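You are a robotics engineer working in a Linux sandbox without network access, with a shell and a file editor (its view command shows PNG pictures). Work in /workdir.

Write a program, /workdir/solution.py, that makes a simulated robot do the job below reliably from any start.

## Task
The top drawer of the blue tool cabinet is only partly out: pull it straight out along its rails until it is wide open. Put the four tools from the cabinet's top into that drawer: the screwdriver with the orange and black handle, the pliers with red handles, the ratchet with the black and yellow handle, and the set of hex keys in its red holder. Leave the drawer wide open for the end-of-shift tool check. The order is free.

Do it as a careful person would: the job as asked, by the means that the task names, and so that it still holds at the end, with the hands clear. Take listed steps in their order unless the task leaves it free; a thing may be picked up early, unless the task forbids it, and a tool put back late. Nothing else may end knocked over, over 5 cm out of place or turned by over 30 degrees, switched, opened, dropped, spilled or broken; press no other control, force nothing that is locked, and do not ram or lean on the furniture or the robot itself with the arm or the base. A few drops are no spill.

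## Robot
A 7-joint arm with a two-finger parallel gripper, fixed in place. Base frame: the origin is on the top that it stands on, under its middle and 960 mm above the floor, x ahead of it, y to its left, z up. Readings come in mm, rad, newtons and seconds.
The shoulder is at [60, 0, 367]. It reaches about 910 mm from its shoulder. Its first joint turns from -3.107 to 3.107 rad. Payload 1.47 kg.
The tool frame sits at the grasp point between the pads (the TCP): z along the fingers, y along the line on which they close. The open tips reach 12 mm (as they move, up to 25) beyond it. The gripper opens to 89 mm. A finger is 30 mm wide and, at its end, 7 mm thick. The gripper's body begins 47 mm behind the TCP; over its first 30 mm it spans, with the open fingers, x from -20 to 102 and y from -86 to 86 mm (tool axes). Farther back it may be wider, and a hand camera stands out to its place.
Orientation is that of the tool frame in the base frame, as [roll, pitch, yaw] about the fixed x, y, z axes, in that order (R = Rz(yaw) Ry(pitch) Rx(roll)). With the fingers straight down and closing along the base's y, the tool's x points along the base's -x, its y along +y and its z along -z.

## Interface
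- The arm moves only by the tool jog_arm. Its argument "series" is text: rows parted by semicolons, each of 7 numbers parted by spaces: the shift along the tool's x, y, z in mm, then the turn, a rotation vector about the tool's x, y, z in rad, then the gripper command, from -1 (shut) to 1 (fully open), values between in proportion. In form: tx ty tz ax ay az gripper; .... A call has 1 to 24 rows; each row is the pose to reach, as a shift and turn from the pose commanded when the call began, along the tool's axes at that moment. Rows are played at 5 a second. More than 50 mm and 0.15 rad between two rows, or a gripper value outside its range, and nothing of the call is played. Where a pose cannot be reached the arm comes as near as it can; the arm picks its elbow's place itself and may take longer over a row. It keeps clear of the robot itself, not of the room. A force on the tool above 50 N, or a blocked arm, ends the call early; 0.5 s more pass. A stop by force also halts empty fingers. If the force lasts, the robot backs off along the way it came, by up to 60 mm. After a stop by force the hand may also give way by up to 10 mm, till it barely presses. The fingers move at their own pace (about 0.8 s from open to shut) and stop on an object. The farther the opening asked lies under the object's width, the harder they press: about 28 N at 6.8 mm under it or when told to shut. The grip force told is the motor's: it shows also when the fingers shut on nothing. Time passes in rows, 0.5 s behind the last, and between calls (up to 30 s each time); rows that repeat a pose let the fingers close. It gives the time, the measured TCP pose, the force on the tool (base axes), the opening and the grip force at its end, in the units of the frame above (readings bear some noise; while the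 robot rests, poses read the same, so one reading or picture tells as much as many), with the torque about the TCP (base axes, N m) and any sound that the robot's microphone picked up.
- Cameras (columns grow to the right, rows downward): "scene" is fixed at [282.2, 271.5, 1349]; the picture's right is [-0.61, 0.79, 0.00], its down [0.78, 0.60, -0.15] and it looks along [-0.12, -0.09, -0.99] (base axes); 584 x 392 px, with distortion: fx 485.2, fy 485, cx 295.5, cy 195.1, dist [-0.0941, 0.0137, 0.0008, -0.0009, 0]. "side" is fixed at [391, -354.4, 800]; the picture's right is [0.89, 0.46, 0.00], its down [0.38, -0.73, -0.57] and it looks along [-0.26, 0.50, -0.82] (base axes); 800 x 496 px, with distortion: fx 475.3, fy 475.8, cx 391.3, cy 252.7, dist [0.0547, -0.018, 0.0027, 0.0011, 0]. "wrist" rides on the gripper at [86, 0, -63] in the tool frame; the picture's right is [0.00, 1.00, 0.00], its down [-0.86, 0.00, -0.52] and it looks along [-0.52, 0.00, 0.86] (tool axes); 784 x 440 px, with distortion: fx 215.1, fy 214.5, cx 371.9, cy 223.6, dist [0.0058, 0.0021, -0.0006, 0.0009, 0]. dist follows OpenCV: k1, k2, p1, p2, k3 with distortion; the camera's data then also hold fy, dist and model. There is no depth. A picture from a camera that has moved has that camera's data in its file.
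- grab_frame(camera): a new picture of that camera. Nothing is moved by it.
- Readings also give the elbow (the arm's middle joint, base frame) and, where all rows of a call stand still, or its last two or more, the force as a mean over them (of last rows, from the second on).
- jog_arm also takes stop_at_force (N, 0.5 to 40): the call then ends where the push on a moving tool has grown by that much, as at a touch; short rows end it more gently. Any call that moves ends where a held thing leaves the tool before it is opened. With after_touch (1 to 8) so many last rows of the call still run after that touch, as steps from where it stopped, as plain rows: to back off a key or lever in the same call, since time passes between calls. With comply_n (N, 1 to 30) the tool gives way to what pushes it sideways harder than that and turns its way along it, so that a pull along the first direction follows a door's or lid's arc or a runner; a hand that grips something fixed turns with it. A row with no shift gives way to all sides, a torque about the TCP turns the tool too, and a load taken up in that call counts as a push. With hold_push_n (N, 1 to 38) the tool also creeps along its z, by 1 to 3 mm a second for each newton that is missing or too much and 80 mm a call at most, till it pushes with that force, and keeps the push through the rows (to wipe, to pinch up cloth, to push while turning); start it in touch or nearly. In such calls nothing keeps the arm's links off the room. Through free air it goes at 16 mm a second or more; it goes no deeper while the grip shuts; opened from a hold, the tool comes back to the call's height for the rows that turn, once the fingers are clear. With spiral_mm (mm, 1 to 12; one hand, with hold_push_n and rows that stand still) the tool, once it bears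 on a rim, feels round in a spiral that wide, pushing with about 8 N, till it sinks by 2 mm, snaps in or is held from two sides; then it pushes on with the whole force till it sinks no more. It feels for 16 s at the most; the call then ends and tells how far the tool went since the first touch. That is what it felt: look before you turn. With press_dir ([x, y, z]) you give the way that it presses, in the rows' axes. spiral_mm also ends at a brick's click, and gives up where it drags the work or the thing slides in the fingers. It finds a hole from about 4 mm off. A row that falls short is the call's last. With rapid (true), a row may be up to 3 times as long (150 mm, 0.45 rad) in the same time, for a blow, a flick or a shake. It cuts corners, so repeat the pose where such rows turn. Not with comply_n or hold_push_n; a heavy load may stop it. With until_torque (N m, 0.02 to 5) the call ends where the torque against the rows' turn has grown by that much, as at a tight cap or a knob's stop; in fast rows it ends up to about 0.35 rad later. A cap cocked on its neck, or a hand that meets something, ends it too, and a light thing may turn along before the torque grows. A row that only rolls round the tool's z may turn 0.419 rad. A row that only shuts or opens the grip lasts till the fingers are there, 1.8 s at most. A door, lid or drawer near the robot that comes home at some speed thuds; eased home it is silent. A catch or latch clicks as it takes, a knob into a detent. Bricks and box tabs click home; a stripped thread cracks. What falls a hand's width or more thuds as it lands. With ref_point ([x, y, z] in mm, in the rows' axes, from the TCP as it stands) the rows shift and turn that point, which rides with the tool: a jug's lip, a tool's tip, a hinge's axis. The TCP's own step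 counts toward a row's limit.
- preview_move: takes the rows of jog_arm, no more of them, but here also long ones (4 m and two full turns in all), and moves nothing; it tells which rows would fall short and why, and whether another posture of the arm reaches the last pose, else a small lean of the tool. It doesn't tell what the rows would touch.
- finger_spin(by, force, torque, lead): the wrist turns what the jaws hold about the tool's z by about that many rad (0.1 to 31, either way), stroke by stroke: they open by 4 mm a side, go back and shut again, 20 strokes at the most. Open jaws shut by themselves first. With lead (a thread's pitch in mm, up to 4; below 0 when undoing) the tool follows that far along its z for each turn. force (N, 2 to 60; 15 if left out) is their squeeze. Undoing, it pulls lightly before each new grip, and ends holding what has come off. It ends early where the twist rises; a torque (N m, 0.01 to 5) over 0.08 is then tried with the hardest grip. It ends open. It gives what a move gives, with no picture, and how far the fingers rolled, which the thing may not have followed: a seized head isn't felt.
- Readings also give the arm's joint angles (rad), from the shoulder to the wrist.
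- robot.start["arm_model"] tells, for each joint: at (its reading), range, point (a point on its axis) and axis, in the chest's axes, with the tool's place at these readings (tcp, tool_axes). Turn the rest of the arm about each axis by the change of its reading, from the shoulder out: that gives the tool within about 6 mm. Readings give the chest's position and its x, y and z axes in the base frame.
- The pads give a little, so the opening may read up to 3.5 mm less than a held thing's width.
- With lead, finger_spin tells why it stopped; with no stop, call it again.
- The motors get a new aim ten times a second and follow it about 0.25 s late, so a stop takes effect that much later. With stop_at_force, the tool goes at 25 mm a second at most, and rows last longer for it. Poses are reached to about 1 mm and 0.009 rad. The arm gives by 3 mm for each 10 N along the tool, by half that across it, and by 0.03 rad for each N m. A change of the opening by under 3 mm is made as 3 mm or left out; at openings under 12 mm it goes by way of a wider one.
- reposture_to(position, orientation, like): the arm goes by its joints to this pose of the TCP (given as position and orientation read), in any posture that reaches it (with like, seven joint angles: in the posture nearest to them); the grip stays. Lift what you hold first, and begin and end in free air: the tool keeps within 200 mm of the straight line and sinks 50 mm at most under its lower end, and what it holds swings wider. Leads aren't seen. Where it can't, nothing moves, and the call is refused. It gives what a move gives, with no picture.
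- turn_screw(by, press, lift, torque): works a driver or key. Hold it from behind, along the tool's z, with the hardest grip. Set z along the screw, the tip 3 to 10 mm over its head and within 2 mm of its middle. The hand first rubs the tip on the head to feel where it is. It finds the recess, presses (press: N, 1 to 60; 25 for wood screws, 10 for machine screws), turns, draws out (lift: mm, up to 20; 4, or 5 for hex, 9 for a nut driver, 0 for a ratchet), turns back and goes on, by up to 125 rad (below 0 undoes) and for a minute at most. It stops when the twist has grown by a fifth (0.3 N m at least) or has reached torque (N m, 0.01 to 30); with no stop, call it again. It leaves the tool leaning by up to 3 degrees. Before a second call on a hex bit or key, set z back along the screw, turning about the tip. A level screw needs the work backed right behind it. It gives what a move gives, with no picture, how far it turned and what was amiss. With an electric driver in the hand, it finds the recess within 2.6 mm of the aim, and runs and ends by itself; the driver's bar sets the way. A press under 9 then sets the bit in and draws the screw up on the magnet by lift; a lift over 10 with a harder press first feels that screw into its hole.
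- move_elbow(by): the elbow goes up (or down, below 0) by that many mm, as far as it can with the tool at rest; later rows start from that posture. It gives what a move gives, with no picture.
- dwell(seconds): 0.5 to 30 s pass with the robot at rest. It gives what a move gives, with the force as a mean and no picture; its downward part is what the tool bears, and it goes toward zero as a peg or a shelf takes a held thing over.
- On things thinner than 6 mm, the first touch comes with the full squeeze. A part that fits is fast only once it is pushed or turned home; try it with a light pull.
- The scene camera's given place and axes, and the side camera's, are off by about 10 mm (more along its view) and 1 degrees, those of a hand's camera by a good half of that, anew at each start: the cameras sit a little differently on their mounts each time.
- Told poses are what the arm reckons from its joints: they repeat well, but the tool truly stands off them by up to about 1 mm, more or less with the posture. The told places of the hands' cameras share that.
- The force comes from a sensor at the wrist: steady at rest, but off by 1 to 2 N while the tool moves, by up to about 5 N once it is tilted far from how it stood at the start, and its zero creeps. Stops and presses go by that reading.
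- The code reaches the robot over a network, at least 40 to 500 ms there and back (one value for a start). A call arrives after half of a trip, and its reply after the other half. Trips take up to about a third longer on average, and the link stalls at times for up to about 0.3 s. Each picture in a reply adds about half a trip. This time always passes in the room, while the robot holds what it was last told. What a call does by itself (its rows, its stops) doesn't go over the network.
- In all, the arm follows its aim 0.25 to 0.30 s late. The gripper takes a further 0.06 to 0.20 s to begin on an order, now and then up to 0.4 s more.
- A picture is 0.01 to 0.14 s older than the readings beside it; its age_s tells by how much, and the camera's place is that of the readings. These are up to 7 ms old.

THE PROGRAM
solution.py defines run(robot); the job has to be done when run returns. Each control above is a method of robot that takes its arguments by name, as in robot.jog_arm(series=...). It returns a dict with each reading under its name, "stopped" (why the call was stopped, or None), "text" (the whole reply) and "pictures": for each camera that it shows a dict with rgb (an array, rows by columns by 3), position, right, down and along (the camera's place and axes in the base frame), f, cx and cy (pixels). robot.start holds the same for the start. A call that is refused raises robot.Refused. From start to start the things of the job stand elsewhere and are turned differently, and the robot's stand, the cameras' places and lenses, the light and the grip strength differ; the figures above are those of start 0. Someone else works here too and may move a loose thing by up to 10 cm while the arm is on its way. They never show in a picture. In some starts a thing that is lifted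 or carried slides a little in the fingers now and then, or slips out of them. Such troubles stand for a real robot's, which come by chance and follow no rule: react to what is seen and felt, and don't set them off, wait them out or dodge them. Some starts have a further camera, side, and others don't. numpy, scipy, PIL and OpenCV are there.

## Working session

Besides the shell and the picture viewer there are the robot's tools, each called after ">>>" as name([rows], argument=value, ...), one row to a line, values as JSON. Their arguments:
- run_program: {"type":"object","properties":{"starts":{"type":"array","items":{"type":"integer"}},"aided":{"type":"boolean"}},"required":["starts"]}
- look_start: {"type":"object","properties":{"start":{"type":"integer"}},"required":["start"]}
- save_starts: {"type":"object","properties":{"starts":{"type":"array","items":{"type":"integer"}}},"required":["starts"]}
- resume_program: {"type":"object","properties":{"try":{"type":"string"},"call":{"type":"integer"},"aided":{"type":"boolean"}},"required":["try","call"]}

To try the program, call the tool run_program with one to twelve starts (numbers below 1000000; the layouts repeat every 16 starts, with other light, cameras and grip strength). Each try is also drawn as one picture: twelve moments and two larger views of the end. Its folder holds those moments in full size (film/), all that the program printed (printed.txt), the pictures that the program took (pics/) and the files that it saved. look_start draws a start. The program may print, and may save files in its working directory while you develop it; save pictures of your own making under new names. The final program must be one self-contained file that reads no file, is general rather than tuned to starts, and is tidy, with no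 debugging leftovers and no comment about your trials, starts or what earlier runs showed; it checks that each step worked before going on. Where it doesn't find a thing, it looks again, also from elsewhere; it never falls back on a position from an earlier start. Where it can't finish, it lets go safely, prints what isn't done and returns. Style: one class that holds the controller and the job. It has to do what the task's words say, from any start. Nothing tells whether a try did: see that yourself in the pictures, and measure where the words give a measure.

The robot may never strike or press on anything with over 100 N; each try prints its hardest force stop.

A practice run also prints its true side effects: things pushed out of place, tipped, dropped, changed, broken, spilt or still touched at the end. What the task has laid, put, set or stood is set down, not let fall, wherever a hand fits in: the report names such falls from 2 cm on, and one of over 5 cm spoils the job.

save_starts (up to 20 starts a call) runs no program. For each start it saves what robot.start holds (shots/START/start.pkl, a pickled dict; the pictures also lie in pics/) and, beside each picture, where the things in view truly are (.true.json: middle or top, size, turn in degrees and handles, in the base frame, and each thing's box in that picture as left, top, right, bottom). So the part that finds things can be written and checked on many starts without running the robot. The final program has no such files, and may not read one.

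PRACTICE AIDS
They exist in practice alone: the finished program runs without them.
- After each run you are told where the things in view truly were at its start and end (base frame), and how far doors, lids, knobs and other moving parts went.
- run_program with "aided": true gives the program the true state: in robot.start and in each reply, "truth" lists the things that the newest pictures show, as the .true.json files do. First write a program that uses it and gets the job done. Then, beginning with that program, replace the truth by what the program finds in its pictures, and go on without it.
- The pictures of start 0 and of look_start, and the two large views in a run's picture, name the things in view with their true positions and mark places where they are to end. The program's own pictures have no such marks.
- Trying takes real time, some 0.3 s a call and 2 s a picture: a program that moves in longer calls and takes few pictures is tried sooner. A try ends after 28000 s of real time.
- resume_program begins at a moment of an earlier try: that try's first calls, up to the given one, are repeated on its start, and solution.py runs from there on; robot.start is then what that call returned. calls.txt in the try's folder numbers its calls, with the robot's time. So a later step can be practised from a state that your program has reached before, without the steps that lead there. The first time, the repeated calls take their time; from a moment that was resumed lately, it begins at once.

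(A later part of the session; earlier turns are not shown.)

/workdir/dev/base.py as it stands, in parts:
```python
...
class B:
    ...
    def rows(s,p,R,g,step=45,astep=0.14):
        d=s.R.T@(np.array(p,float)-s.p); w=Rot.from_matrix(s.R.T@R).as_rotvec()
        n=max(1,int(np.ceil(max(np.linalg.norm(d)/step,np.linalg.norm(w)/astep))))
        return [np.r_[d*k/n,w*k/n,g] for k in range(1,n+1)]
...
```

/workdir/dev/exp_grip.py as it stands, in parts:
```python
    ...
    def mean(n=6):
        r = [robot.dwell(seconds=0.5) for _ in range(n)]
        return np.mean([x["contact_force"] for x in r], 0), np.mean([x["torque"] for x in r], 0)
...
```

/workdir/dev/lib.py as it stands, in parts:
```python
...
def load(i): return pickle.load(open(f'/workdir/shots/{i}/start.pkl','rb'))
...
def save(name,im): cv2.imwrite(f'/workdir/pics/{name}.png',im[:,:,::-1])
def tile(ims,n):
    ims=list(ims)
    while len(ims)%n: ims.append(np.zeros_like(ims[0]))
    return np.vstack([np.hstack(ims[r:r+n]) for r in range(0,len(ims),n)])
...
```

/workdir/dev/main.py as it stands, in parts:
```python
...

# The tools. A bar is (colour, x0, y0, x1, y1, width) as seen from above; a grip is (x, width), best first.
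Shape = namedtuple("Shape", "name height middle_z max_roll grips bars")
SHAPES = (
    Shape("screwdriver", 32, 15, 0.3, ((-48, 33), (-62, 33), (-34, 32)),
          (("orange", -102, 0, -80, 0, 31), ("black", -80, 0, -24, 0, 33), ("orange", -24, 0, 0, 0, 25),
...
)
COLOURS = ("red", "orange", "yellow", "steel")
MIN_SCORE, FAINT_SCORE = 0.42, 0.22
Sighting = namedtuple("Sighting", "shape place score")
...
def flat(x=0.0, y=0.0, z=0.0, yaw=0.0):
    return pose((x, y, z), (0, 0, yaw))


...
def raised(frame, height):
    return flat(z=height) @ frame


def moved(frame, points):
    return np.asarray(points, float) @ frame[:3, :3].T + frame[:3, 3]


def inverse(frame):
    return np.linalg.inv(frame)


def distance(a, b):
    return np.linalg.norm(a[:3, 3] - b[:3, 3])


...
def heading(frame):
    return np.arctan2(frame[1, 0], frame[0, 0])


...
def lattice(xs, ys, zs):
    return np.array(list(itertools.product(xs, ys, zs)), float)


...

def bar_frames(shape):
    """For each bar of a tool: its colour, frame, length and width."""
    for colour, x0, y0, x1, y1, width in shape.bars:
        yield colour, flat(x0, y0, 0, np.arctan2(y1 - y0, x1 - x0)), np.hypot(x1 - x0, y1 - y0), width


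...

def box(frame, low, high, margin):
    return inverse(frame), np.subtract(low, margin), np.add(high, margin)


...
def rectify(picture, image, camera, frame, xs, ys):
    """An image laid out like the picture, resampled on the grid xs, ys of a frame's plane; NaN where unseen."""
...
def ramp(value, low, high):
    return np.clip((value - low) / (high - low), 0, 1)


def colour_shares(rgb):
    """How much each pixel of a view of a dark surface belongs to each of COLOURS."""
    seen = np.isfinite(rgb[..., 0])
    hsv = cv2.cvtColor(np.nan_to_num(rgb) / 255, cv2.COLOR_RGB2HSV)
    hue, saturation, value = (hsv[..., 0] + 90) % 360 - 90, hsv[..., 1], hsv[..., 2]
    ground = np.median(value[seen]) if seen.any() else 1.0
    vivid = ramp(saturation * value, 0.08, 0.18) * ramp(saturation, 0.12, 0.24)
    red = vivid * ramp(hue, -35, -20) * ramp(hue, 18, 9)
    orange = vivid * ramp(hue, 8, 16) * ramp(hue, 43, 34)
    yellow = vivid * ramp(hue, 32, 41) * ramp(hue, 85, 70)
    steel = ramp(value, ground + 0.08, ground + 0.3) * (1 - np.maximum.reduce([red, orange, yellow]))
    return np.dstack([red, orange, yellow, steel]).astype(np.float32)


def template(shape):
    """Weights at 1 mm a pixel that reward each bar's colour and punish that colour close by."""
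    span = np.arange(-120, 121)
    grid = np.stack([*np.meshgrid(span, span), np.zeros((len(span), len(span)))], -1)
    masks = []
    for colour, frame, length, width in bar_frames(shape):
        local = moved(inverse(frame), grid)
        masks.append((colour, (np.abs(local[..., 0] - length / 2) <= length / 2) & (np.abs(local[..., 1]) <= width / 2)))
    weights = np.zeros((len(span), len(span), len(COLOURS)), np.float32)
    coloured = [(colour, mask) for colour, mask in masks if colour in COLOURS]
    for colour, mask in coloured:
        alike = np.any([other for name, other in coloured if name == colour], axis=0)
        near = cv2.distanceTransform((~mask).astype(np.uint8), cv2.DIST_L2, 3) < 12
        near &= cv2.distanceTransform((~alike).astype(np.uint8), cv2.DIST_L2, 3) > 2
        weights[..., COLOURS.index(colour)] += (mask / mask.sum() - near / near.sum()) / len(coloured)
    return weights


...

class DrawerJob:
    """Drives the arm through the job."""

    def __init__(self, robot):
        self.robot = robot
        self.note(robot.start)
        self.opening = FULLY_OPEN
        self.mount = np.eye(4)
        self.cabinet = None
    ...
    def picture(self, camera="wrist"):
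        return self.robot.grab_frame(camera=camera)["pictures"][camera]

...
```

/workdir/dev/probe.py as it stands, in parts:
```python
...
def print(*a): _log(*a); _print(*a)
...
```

```bash
cd /workdir && grep -B12 -A6 "went out of sight" runs/011_start6/log.txt | cut -c1-170; cat > dev/data.py <<'E'
import sys; sys.path.insert(0,'/workdir/dev')
from lib import *
import main as M, glob, pickle
NAMES = {"screwdriver": "cross screwdriver", "hex keys": "hex key set", "pliers": "pliers", "ratchet": "ratchet"}
def alldata(pat='/workdir/runs/*/data.pkl'):
    out=[]
    for f in sorted(glob.glob(pat)):
        for d in pickle.load(open(f,'rb')):
            d['run']=f.split('/')[-2]; out.append(d)
    return out
def trueplace(d,name=None):
    name=name or d['name']
    t=d['truth'].get(NAMES[name])
    if t is None: return None
    z=-108 if t['centre'][2]<-50 else 0
    return M.flat(t['centre'][0],t['centre'][1],z,np.radians(t['yaw']))@M.flat(0,8 if name=='pliers' else 0)
E
cat > dev/t3.py <<'E'
from data import *
D=[d for d in alldata() if d['name']=='screwdriver']
seen=set(); rows=[]
for d in D:
    T=trueplace(d)
    if T is None: continue
    key=(d['run'],tuple((d['hand'][:3,3]/30).round()))
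    if key in seen or abs(T[2,3]-d['frame'][2,3])>50: continue
    seen.add(key)
    im=M.rectify(d['picture'],d['picture']['rgb'],d['camera'],M.raised(T,15),np.arange(-130,130,1.),np.arange(-35,35,1.))
    sh=M.colour_shares(im)
    a=np.nan_to_num(im).astype(np.uint8).copy(); b=(255*np.dstack([sh[...,1],sh[...,3],sh[...,0]+sh[...,2]]).clip(0,1)).astype(np.uint8).copy()
    for x in (-102,-80,-24,0,98): a[:6,x+130]=(0,255,0); b[:6,x+130]=255
    cv2.putText(a,f"{d['run'][-2:]} z{d['hand'][2,3]:.0f}",(170,14),0,0.4,(0,255,0),1)
    rows.append(np.hstack([a,b]))
print(len(rows)); save('t',tile(rows[:42],3))
E
cd dev && python3 t3.py
```

```text
  56 see pliers 0.93 [ 292.  337. -108.] -91 err 5.6 8.3 0.3 truez -100.0 tilt 1
  57 jog_ t109 [418 -53 219] q [-0.4 -0.2  0.2  2.6  0.1  0.7 -0.2] F [0.1 0.1 0.1] w 88.4 
  58 see ratchet 0.75 [ 395. -138.    0.] -167 err -0.1 1.2 1.3 truez 16.0 tilt 0
  58 see hex keys 0.70 [ 422. -266.    0.] 171 err 0.1 3.7 0.3 truez 14.0 tilt 0
STOW ratchet
  grasp ratchet [-8.  -0.  27.1] [0.   0.   3.14] open 51 twist 0.61
  60 jog_ t112 [ 403 -136  127] q [-0.5  0.1  0.1  2.6 -0.   0.4 -0.6] F [0.  0.  0.2] w 88.4 
  61 see ratchet 0.65 [ 394. -138.    0.] -168 err 0.9 1.2 0.3 truez 16.0 tilt 0
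  grasp ratchet [-8.   0.  27.1] [0.   0.   3.14] open 51 twist 0.59
  63 jog_ t114 [ 402 -137   70] q [-0.5  0.3  0.1  2.6 -0.1  0.2 -0.5] F [0.  0.3 0.3] w 51.4 
  64 jog_ t117 [ 402 -136   27] q [-0.5  0.5  0.   2.6 -0.2  0.1 -0.4] F [0.2 0.  0.4] w 51.4 
  65 see ratchet 0.37 [405. -49.   0.] -138 err -0.3 -3.4 3.3 truez 16.0 tilt 0
Trying again: the ratchet went out of sight.
  66 jog_ t119 [ 402 -137   71] q [-0.5  0.3  0.1  2.6 -0.1  0.2 -0.5] F [0.  0.  0.1] w 51.4 
  67 jog_ t121 [415 -55 220] q [-0.4 -0.2  0.3  2.6  0.1  0.7 -0.2] F [-0.1  0.1  0.1] w 88.4 
  68 see ratchet 0.83 [408. -53.   0.] -140 err -0.4 1.1 1.3 truez 16.0 tilt 0
  68 see hex keys 0.69 [ 423. -265.    0.] 170 err -0.9 2.7 -0.7 truez 14.0 tilt 0
STOW hex keys
  grasp hex keys [ 0.  -0.3 29.5] [-0.13  0.    3.14] open 62 twist 0.46
39
```

View /workdir/pics/t.png

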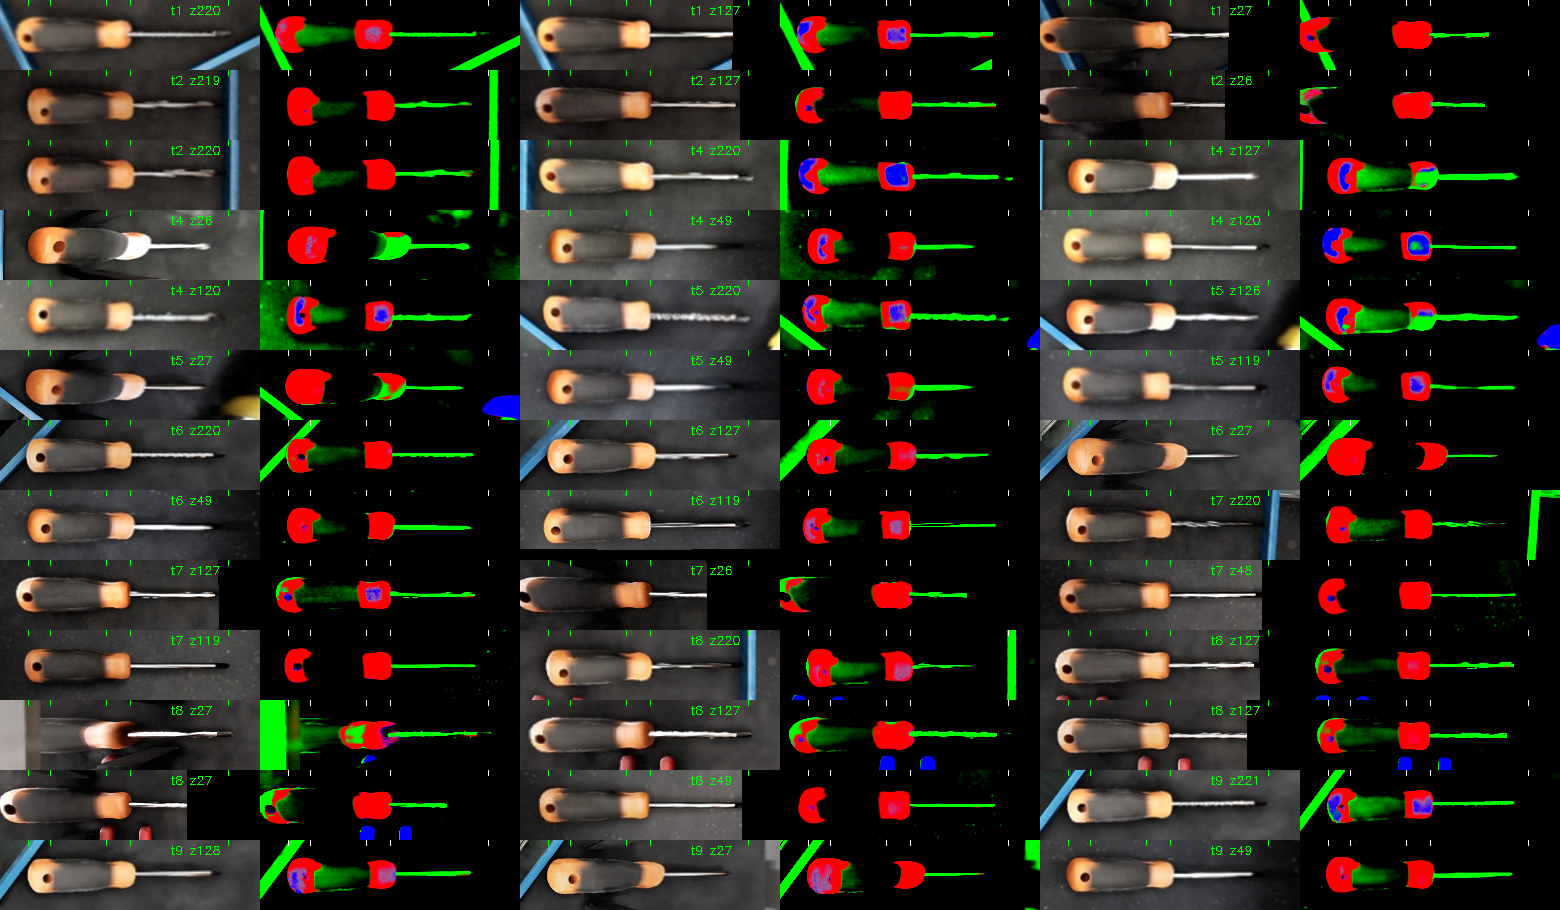

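```bash
cd /workdir/dev && cat > t4.py <<'E'
from data import *
D=alldata()
out=[]
for name in ('ratchet','pliers','hex keys'):
    seen=set(); rows=[]
    for d in D:
        if d['name']!=name: continue
        T=trueplace(d)
        if T is None: continue
        c=(M.inverse(T)@d['camera'])[:3,3]
        key=(d['run'],tuple((c/60).round()))
        if key in seen or abs(T[2,3]-d['frame'][2,3])>50: continue
        seen.add(key)
        im=M.rectify(d['picture'],d['picture']['rgb'],d['camera'],M.raised(T,15 if name!='pliers' else 8),np.arange(-130,130,1.),np.arange(-40,40,1.))
        sh=M.colour_shares(im)
        a=np.nan_to_num(im).astype(np.uint8).copy(); b=(255*(sh[...,:1]*[1,0,0]+sh[...,1:2]*[1,0,1]+sh[...,2:3]*[1,1,0]+sh[...,3:]*[0,.6,1]).clip(0,1)).astype(np.uint8).copy()
        for x in range(-100,101,20): a[:4,x+130]=(0,255,0); b[:4,x+130]=255
        cv2.putText(a,"%d %d %d"%tuple(c),(2,76),0,0.35,(0,255,0),1)
        rows.append(np.hstack([a,b]))
    print(name,len(rows)); out+=[rows[i] for i in np.linspace(0,len(rows)-1,15).astype(int)]
save('t',tile(out,3))
E
python3 t4.py
```

```text
ratchet 41
pliers 40
hex keys 40
```

View /workdir/pics/t.png

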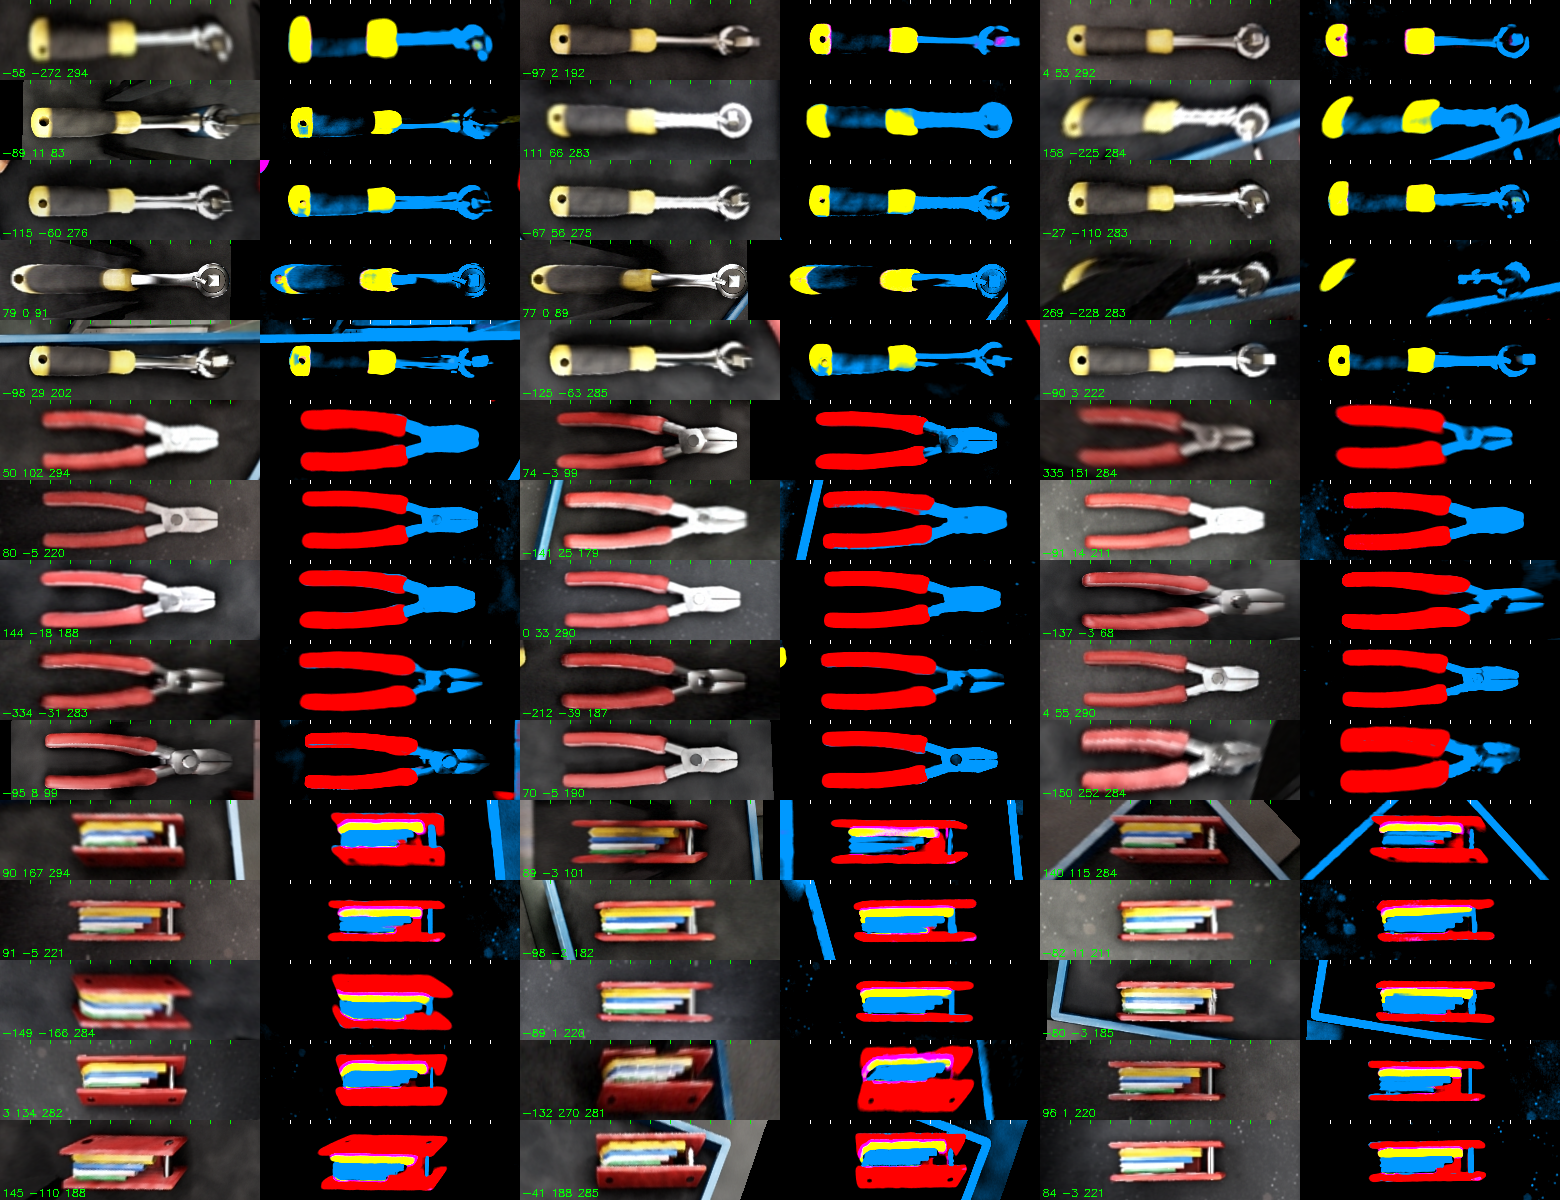

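```bash
cd /workdir && python3 - <<'E'
s=open('dev/main.py').read()
def rep(a,b):
    global s
    assert s.count(a)==1,(s.count(a),a)
    s=s.replace(a,b)
def between(a,b,new):
    global s
    i=s.index(a); j=s.index(b,i); s=s[:i]+new+s[j:]
between("# The tools. A bar","COLOURS = ",'''# The tools, made of round bars (colour, x0, y0, x1, y1, width, low z, high z). A grip is (x, width), best first.
Shape = namedtuple("Shape", "name middle_z max_roll grips bars")
SHAPES = (
    Shape("screwdriver", 15, 0.3, ((-42, 33), (-58, 33), (-26, 31), (-12, 27)),
          (("orange", -100, 0, -82, 0, 31, 1, 29), ("black", -82, 0, -24, 0, 33, 0, 31),
           ("orange", -24, 0, 0, 0, 26, 2, 28), ("steel", 0, 0, 88, 0, 6, 12, 18), ("black", 88, 0, 100, 0, 6, 12, 18))),
    Shape("ratchet", 13, 0.3, ((37, 15), (29, 16), (45, 15)),
          (("yellow", -100, 0, -81, 0, 28, 1, 26), ("black", -81, 0, -21, 0, 29, 0, 27),
           ("yellow", -21, 0, 4, 0, 24, 2, 24), ("steel", 4, 0, 68, 0, 14, 7, 17), ("steel", 68, 0, 99, 0, 32, 3, 25))),
    Shape("pliers", 8, 0.1, ((0, 51), (-12, 53), (12, 48)),
          (("red", -87, 20, -35, 21, 14, 0, 17), ("red", -35, 21, 16, 14, 16, 0, 17),
           ("red", -87, -20, -35, -21, 14, 0, 17), ("red", -35, -21, 16, -14, 16, 0, 17),
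           ("steel", 28, 0, 84, 0, 23, 2, 14))),
    Shape("hex keys", 18, 0.3, ((0, 36), (16, 36), (-16, 36), (32, 36), (-32, 36)),
          (("red", -52, 15.5, 52, 15.5, 6, 0, 28), ("red", -52, -15.5, 52, -15.5, 6, 0, 28),
           ("yellow", -48, -8, 33, -8, 8, 14, 24), ("steel", -48, 4, 15, 4, 15, 14, 22))),
)
''')
between("def bar_frames","def box(",'''def bars(shape):
    """For each bar of a tool: its colour, its frame, and the corners of its box in that frame."""
    for colour, x0, y0, x1, y1, width, low, high in shape.bars:
        yield (colour, flat(x0, y0, 0, np.arctan2(y1 - y0, x1 - x0)),
               np.array([0, -width / 2, low]), np.array([np.hypot(x1 - x0, y1 - y0), width / 2, high]))


def tool_outline(shape):
    """Points on a tool, in its own frame."""
    return np.vstack([moved(frame, lattice(np.linspace(0, high[0], 8), [low[1], high[1]], [low[2], high[2]]))
                      for _, frame, low, high in bars(shape)])


''')
rep('''    steel = ramp(value, ground + 0.08, ground + 0.3) * (1 - np.maximum.reduce([red, orange, yellow]))
''','''    orange = np.maximum(orange, yellow * ramp(value, 0.93, 0.99) * ramp(hue, 58, 48))
    steel = ramp(value, ground + 0.08, ground + 0.3) * (1 - np.maximum.reduce([red, orange, yellow]))
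''')
between("def template(","class DrawerJob",'''def template(shape, eye):
    """Weights at 1 mm a pixel for a tool as seen from a point in its frame, drawn on the plane through its middle.

    They reward each bar's colour where the bar shows and punish that colour close by.
    """
    mid = 144
    labels = np.full((2 * mid + 1, 2 * mid + 1), -1, np.int16)
    for z, (index, (_, frame, low, high)) in itertools.product(np.arange(0.5, 32), enumerate(bars(shape))):
        if low[2] < z < high[2]:
            half = high[1] * np.sqrt(1 - ((2 * z - low[2] - high[2]) / (high[2] - low[2])) ** 2)
            corners = moved(frame, [(0, -half, z), (high[0], -half, z), (high[0], half, z), (0, half, z)])
            drawn = eye + (corners - eye) * (eye[2] - shape.middle_z) / (eye[2] - z)
            cv2.fillConvexPoly(labels, np.round(drawn[:, :2] + mid).astype(np.int32), index)
    weights = np.zeros((*labels.shape, len(COLOURS)), np.float32)
    coloured = [(bar[0], labels == index) for index, bar in enumerate(shape.bars) if bar[0] in COLOURS]
    for colour, mask in coloured:
        alike = np.any([other for name, other in coloured if name == colour], axis=0)
        near = cv2.distanceTransform((~mask).astype(np.uint8), cv2.DIST_L2, 3) < 12
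        near &= cv2.distanceTransform((~alike).astype(np.uint8), cv2.DIST_L2, 3) > 2
        weights[..., COLOURS.index(colour)] += mask / max(mask.sum(), 1) - near / max(near.sum(), 1)
    return weights / len(coloured)


def match(picture, camera, shape, weights, frame, half_size, step, angles):
    """The best sighting of a tool whose middle lies within half_size of a frame on the surface under it."""
    weights = cv2.GaussianBlur(weights, (0, 0), step / 2)[::step, ::step] * step ** 2
    mid = len(weights) // 2
    xs, ys = (step * np.arange(-(int(half / step) + mid), int(half / step) + mid + 1) for half in half_size)
    shares = colour_shares(rectify(picture, picture["rgb"], camera, raised(frame, shape.middle_z), xs, ys))
    best = Sighting(shape, frame, -1.0)
    for angle in angles:
        turned = cv2.warpAffine(weights, cv2.getRotationMatrix2D((mid, mid), -np.degrees(angle), 1), weights.shape[:2])
        _, score, _, (col, row) = cv2.minMaxLoc(cv2.matchTemplate(shares, turned, cv2.TM_CCORR))
        if score > best.score:
            best = Sighting(shape, frame @ flat(xs[col + mid], ys[row + mid], 0, angle), score)
    return best


def refine(picture, camera, shape, place):
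    """The best sighting of a tool close to a place."""
    weights = template(shape, (inverse(place) @ camera)[:3, 3])
    return match(picture, camera, shape, weights, place, (14, 10), 1, np.radians(np.arange(-6, 7)))


def find_tool(picture, camera, shape, frame, half_size):
    """The best sighting of a tool in a rectangle of a surface."""
    weights = template(shape, np.array([0, 0, 1000]))
    rough = match(picture, camera, shape, weights, frame, half_size, 3, np.radians(np.arange(0, 360, 5)))
    return refine(picture, camera, shape, rough.place)


''')
open('dev/main.py','w').write(s)
E
cd dev && cat > ev.py <<'E'
from data import *
import multiprocessing as mp, time
cv2.setNumThreads(1)
D=alldata(sys.argv[1] if len(sys.argv)>1 else '/workdir/runs/011*/data.pkl')
SH={s.name:s for s in M.SHAPES}
items=[];seen=set()
for d in D:
    key=(d['run'],d['name'],tuple((d['camera'][:3,3]/15).round()),tuple((trueplace(d)[:3,3]/10).round()))
    if key not in seen: seen.add(key); items.append(d)
def go(i):
    d=items[i]; T=trueplace(d); sh=SH[d['name']]
    c=(M.inverse(T)@d['camera'])[:3,3]
    if d['half'][0]<=130:
        s=M.refine(d['picture'],d['camera'],sh,d['frame']); kind='grasp' if d['hand'][2,3]-T[2,3]<50 else 'hover'
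        if M.distance(T,d['frame'])>20: kind='moved'
    else:
        s=M.find_tool(d['picture'],d['camera'],sh,d['frame'],d['half']); kind='search' if abs(T[2,3]-d['frame'][2,3])<50 else 'absent'
    E=M.inverse(T)@s.place
    return d['name'],kind,d['run'],d['n'],s.score,E[0,3],E[1,3],np.degrees(M.heading(E)),c
t=time.time()
with mp.Pool(2) as p: R=p.map(go,range(len(items)))
print(len(R),time.time()-t)
np.set_printoptions(suppress=True,precision=2,linewidth=200)
for name in SH:
    for kind in 'search','hover','grasp','moved','absent':
        r=[x for x in R if x[0]==name and x[1]==kind]
        if not r: continue
        a=np.array([x[4:8] for x in r]); ok=np.hypot(a[:,1],a[:,2])<20
        if kind in('moved','absent'): print(name,kind,len(r),'max',np.sort(a[:,0])[-4:]); continue
        print(name,kind,len(r),'low',np.sort(a[ok,0])[:4],'med',np.median(a[ok,0]).round(2),'err mean',a[ok,1:].mean(0),'max',np.abs(a[ok,1:]).max(0),'wrong',[(x[2][-6:],x[3],round(x[4],2)) for x,o in zip(r,ok) if not o])
E
python3 ev.py
```

```text
215 74.44396495819092
screwdriver search 21 low [0.59 0.62 0.63 0.64] med 0.72 err mean [-1.37  0.23  0.27] max [3.7  1.84 1.33] wrong []
screwdriver hover 10 low [0.58 0.58 0.6  0.66] med 0.71 err mean [-1.27 -0.08 -0.27] max [3.46 1.73 0.78] wrong []
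screwdriver grasp 9 low [0.41 0.42 0.49 0.5 ] med 0.54 err mean [-4.82  0.04 -0.32] max [10.46  1.62  1.48] wrong []
screwdriver moved 1 max [0.16]
screwdriver absent 6 max [0.26 0.27 0.28 0.36]
ratchet search 31 low [0.55 0.57 0.57 0.64] med 0.69 err mean [-0.43 -0.13  0.52] max [5.27 2.15 1.52] wrong [('start7', 144, 0.39)]
ratchet hover 19 low [0.5  0.56 0.58 0.59] med 0.63 err mean [0.72 0.11 0.2 ] max [3.3  2.26 2.35] wrong []
ratchet grasp 18 low [0.43 0.44 0.46 0.48] med 0.55 err mean [1.53 0.13 0.3 ] max [7.3  2.22 2.35] wrong []
ratchet moved 1 max [0.]
ratchet absent 12 max [0.28 0.28 0.29 0.29]
pliers search 24 low [0.78 0.81 0.81 0.84] med 0.87 err mean [ 0.54 -0.37 -0.01] max [4.32 2.69 2.31] wrong []
pliers hover 9 low [0.8  0.83 0.83 0.84] med 0.84 err mean [ 1.23 -0.22  0.14] max [2.79 1.3  1.31] wrong []
pliers grasp 9 low [0.69 0.74 0.75 0.75] med 0.76 err mean [ 2.5  -0.1   0.14] max [6.96 0.93 0.52] wrong []
hex keys search 27 low [0.66 0.67 0.67 0.74] med 0.8 err mean [ 0.78 -0.07 -0.14] max [4.14 3.3  1.52] wrong []
hex keys hover 9 low [0.73 0.77 0.81 0.81] med 0.84 err mean [0.07 0.17 0.01] max [3.81 2.49 0.78] wrong []
hex keys grasp 9 low [0.62 0.65 0.72 0.73] med 0.76 err mean [-1.03 -0.29  0.23] max [5.79 1.52 1.31] wrong []
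```

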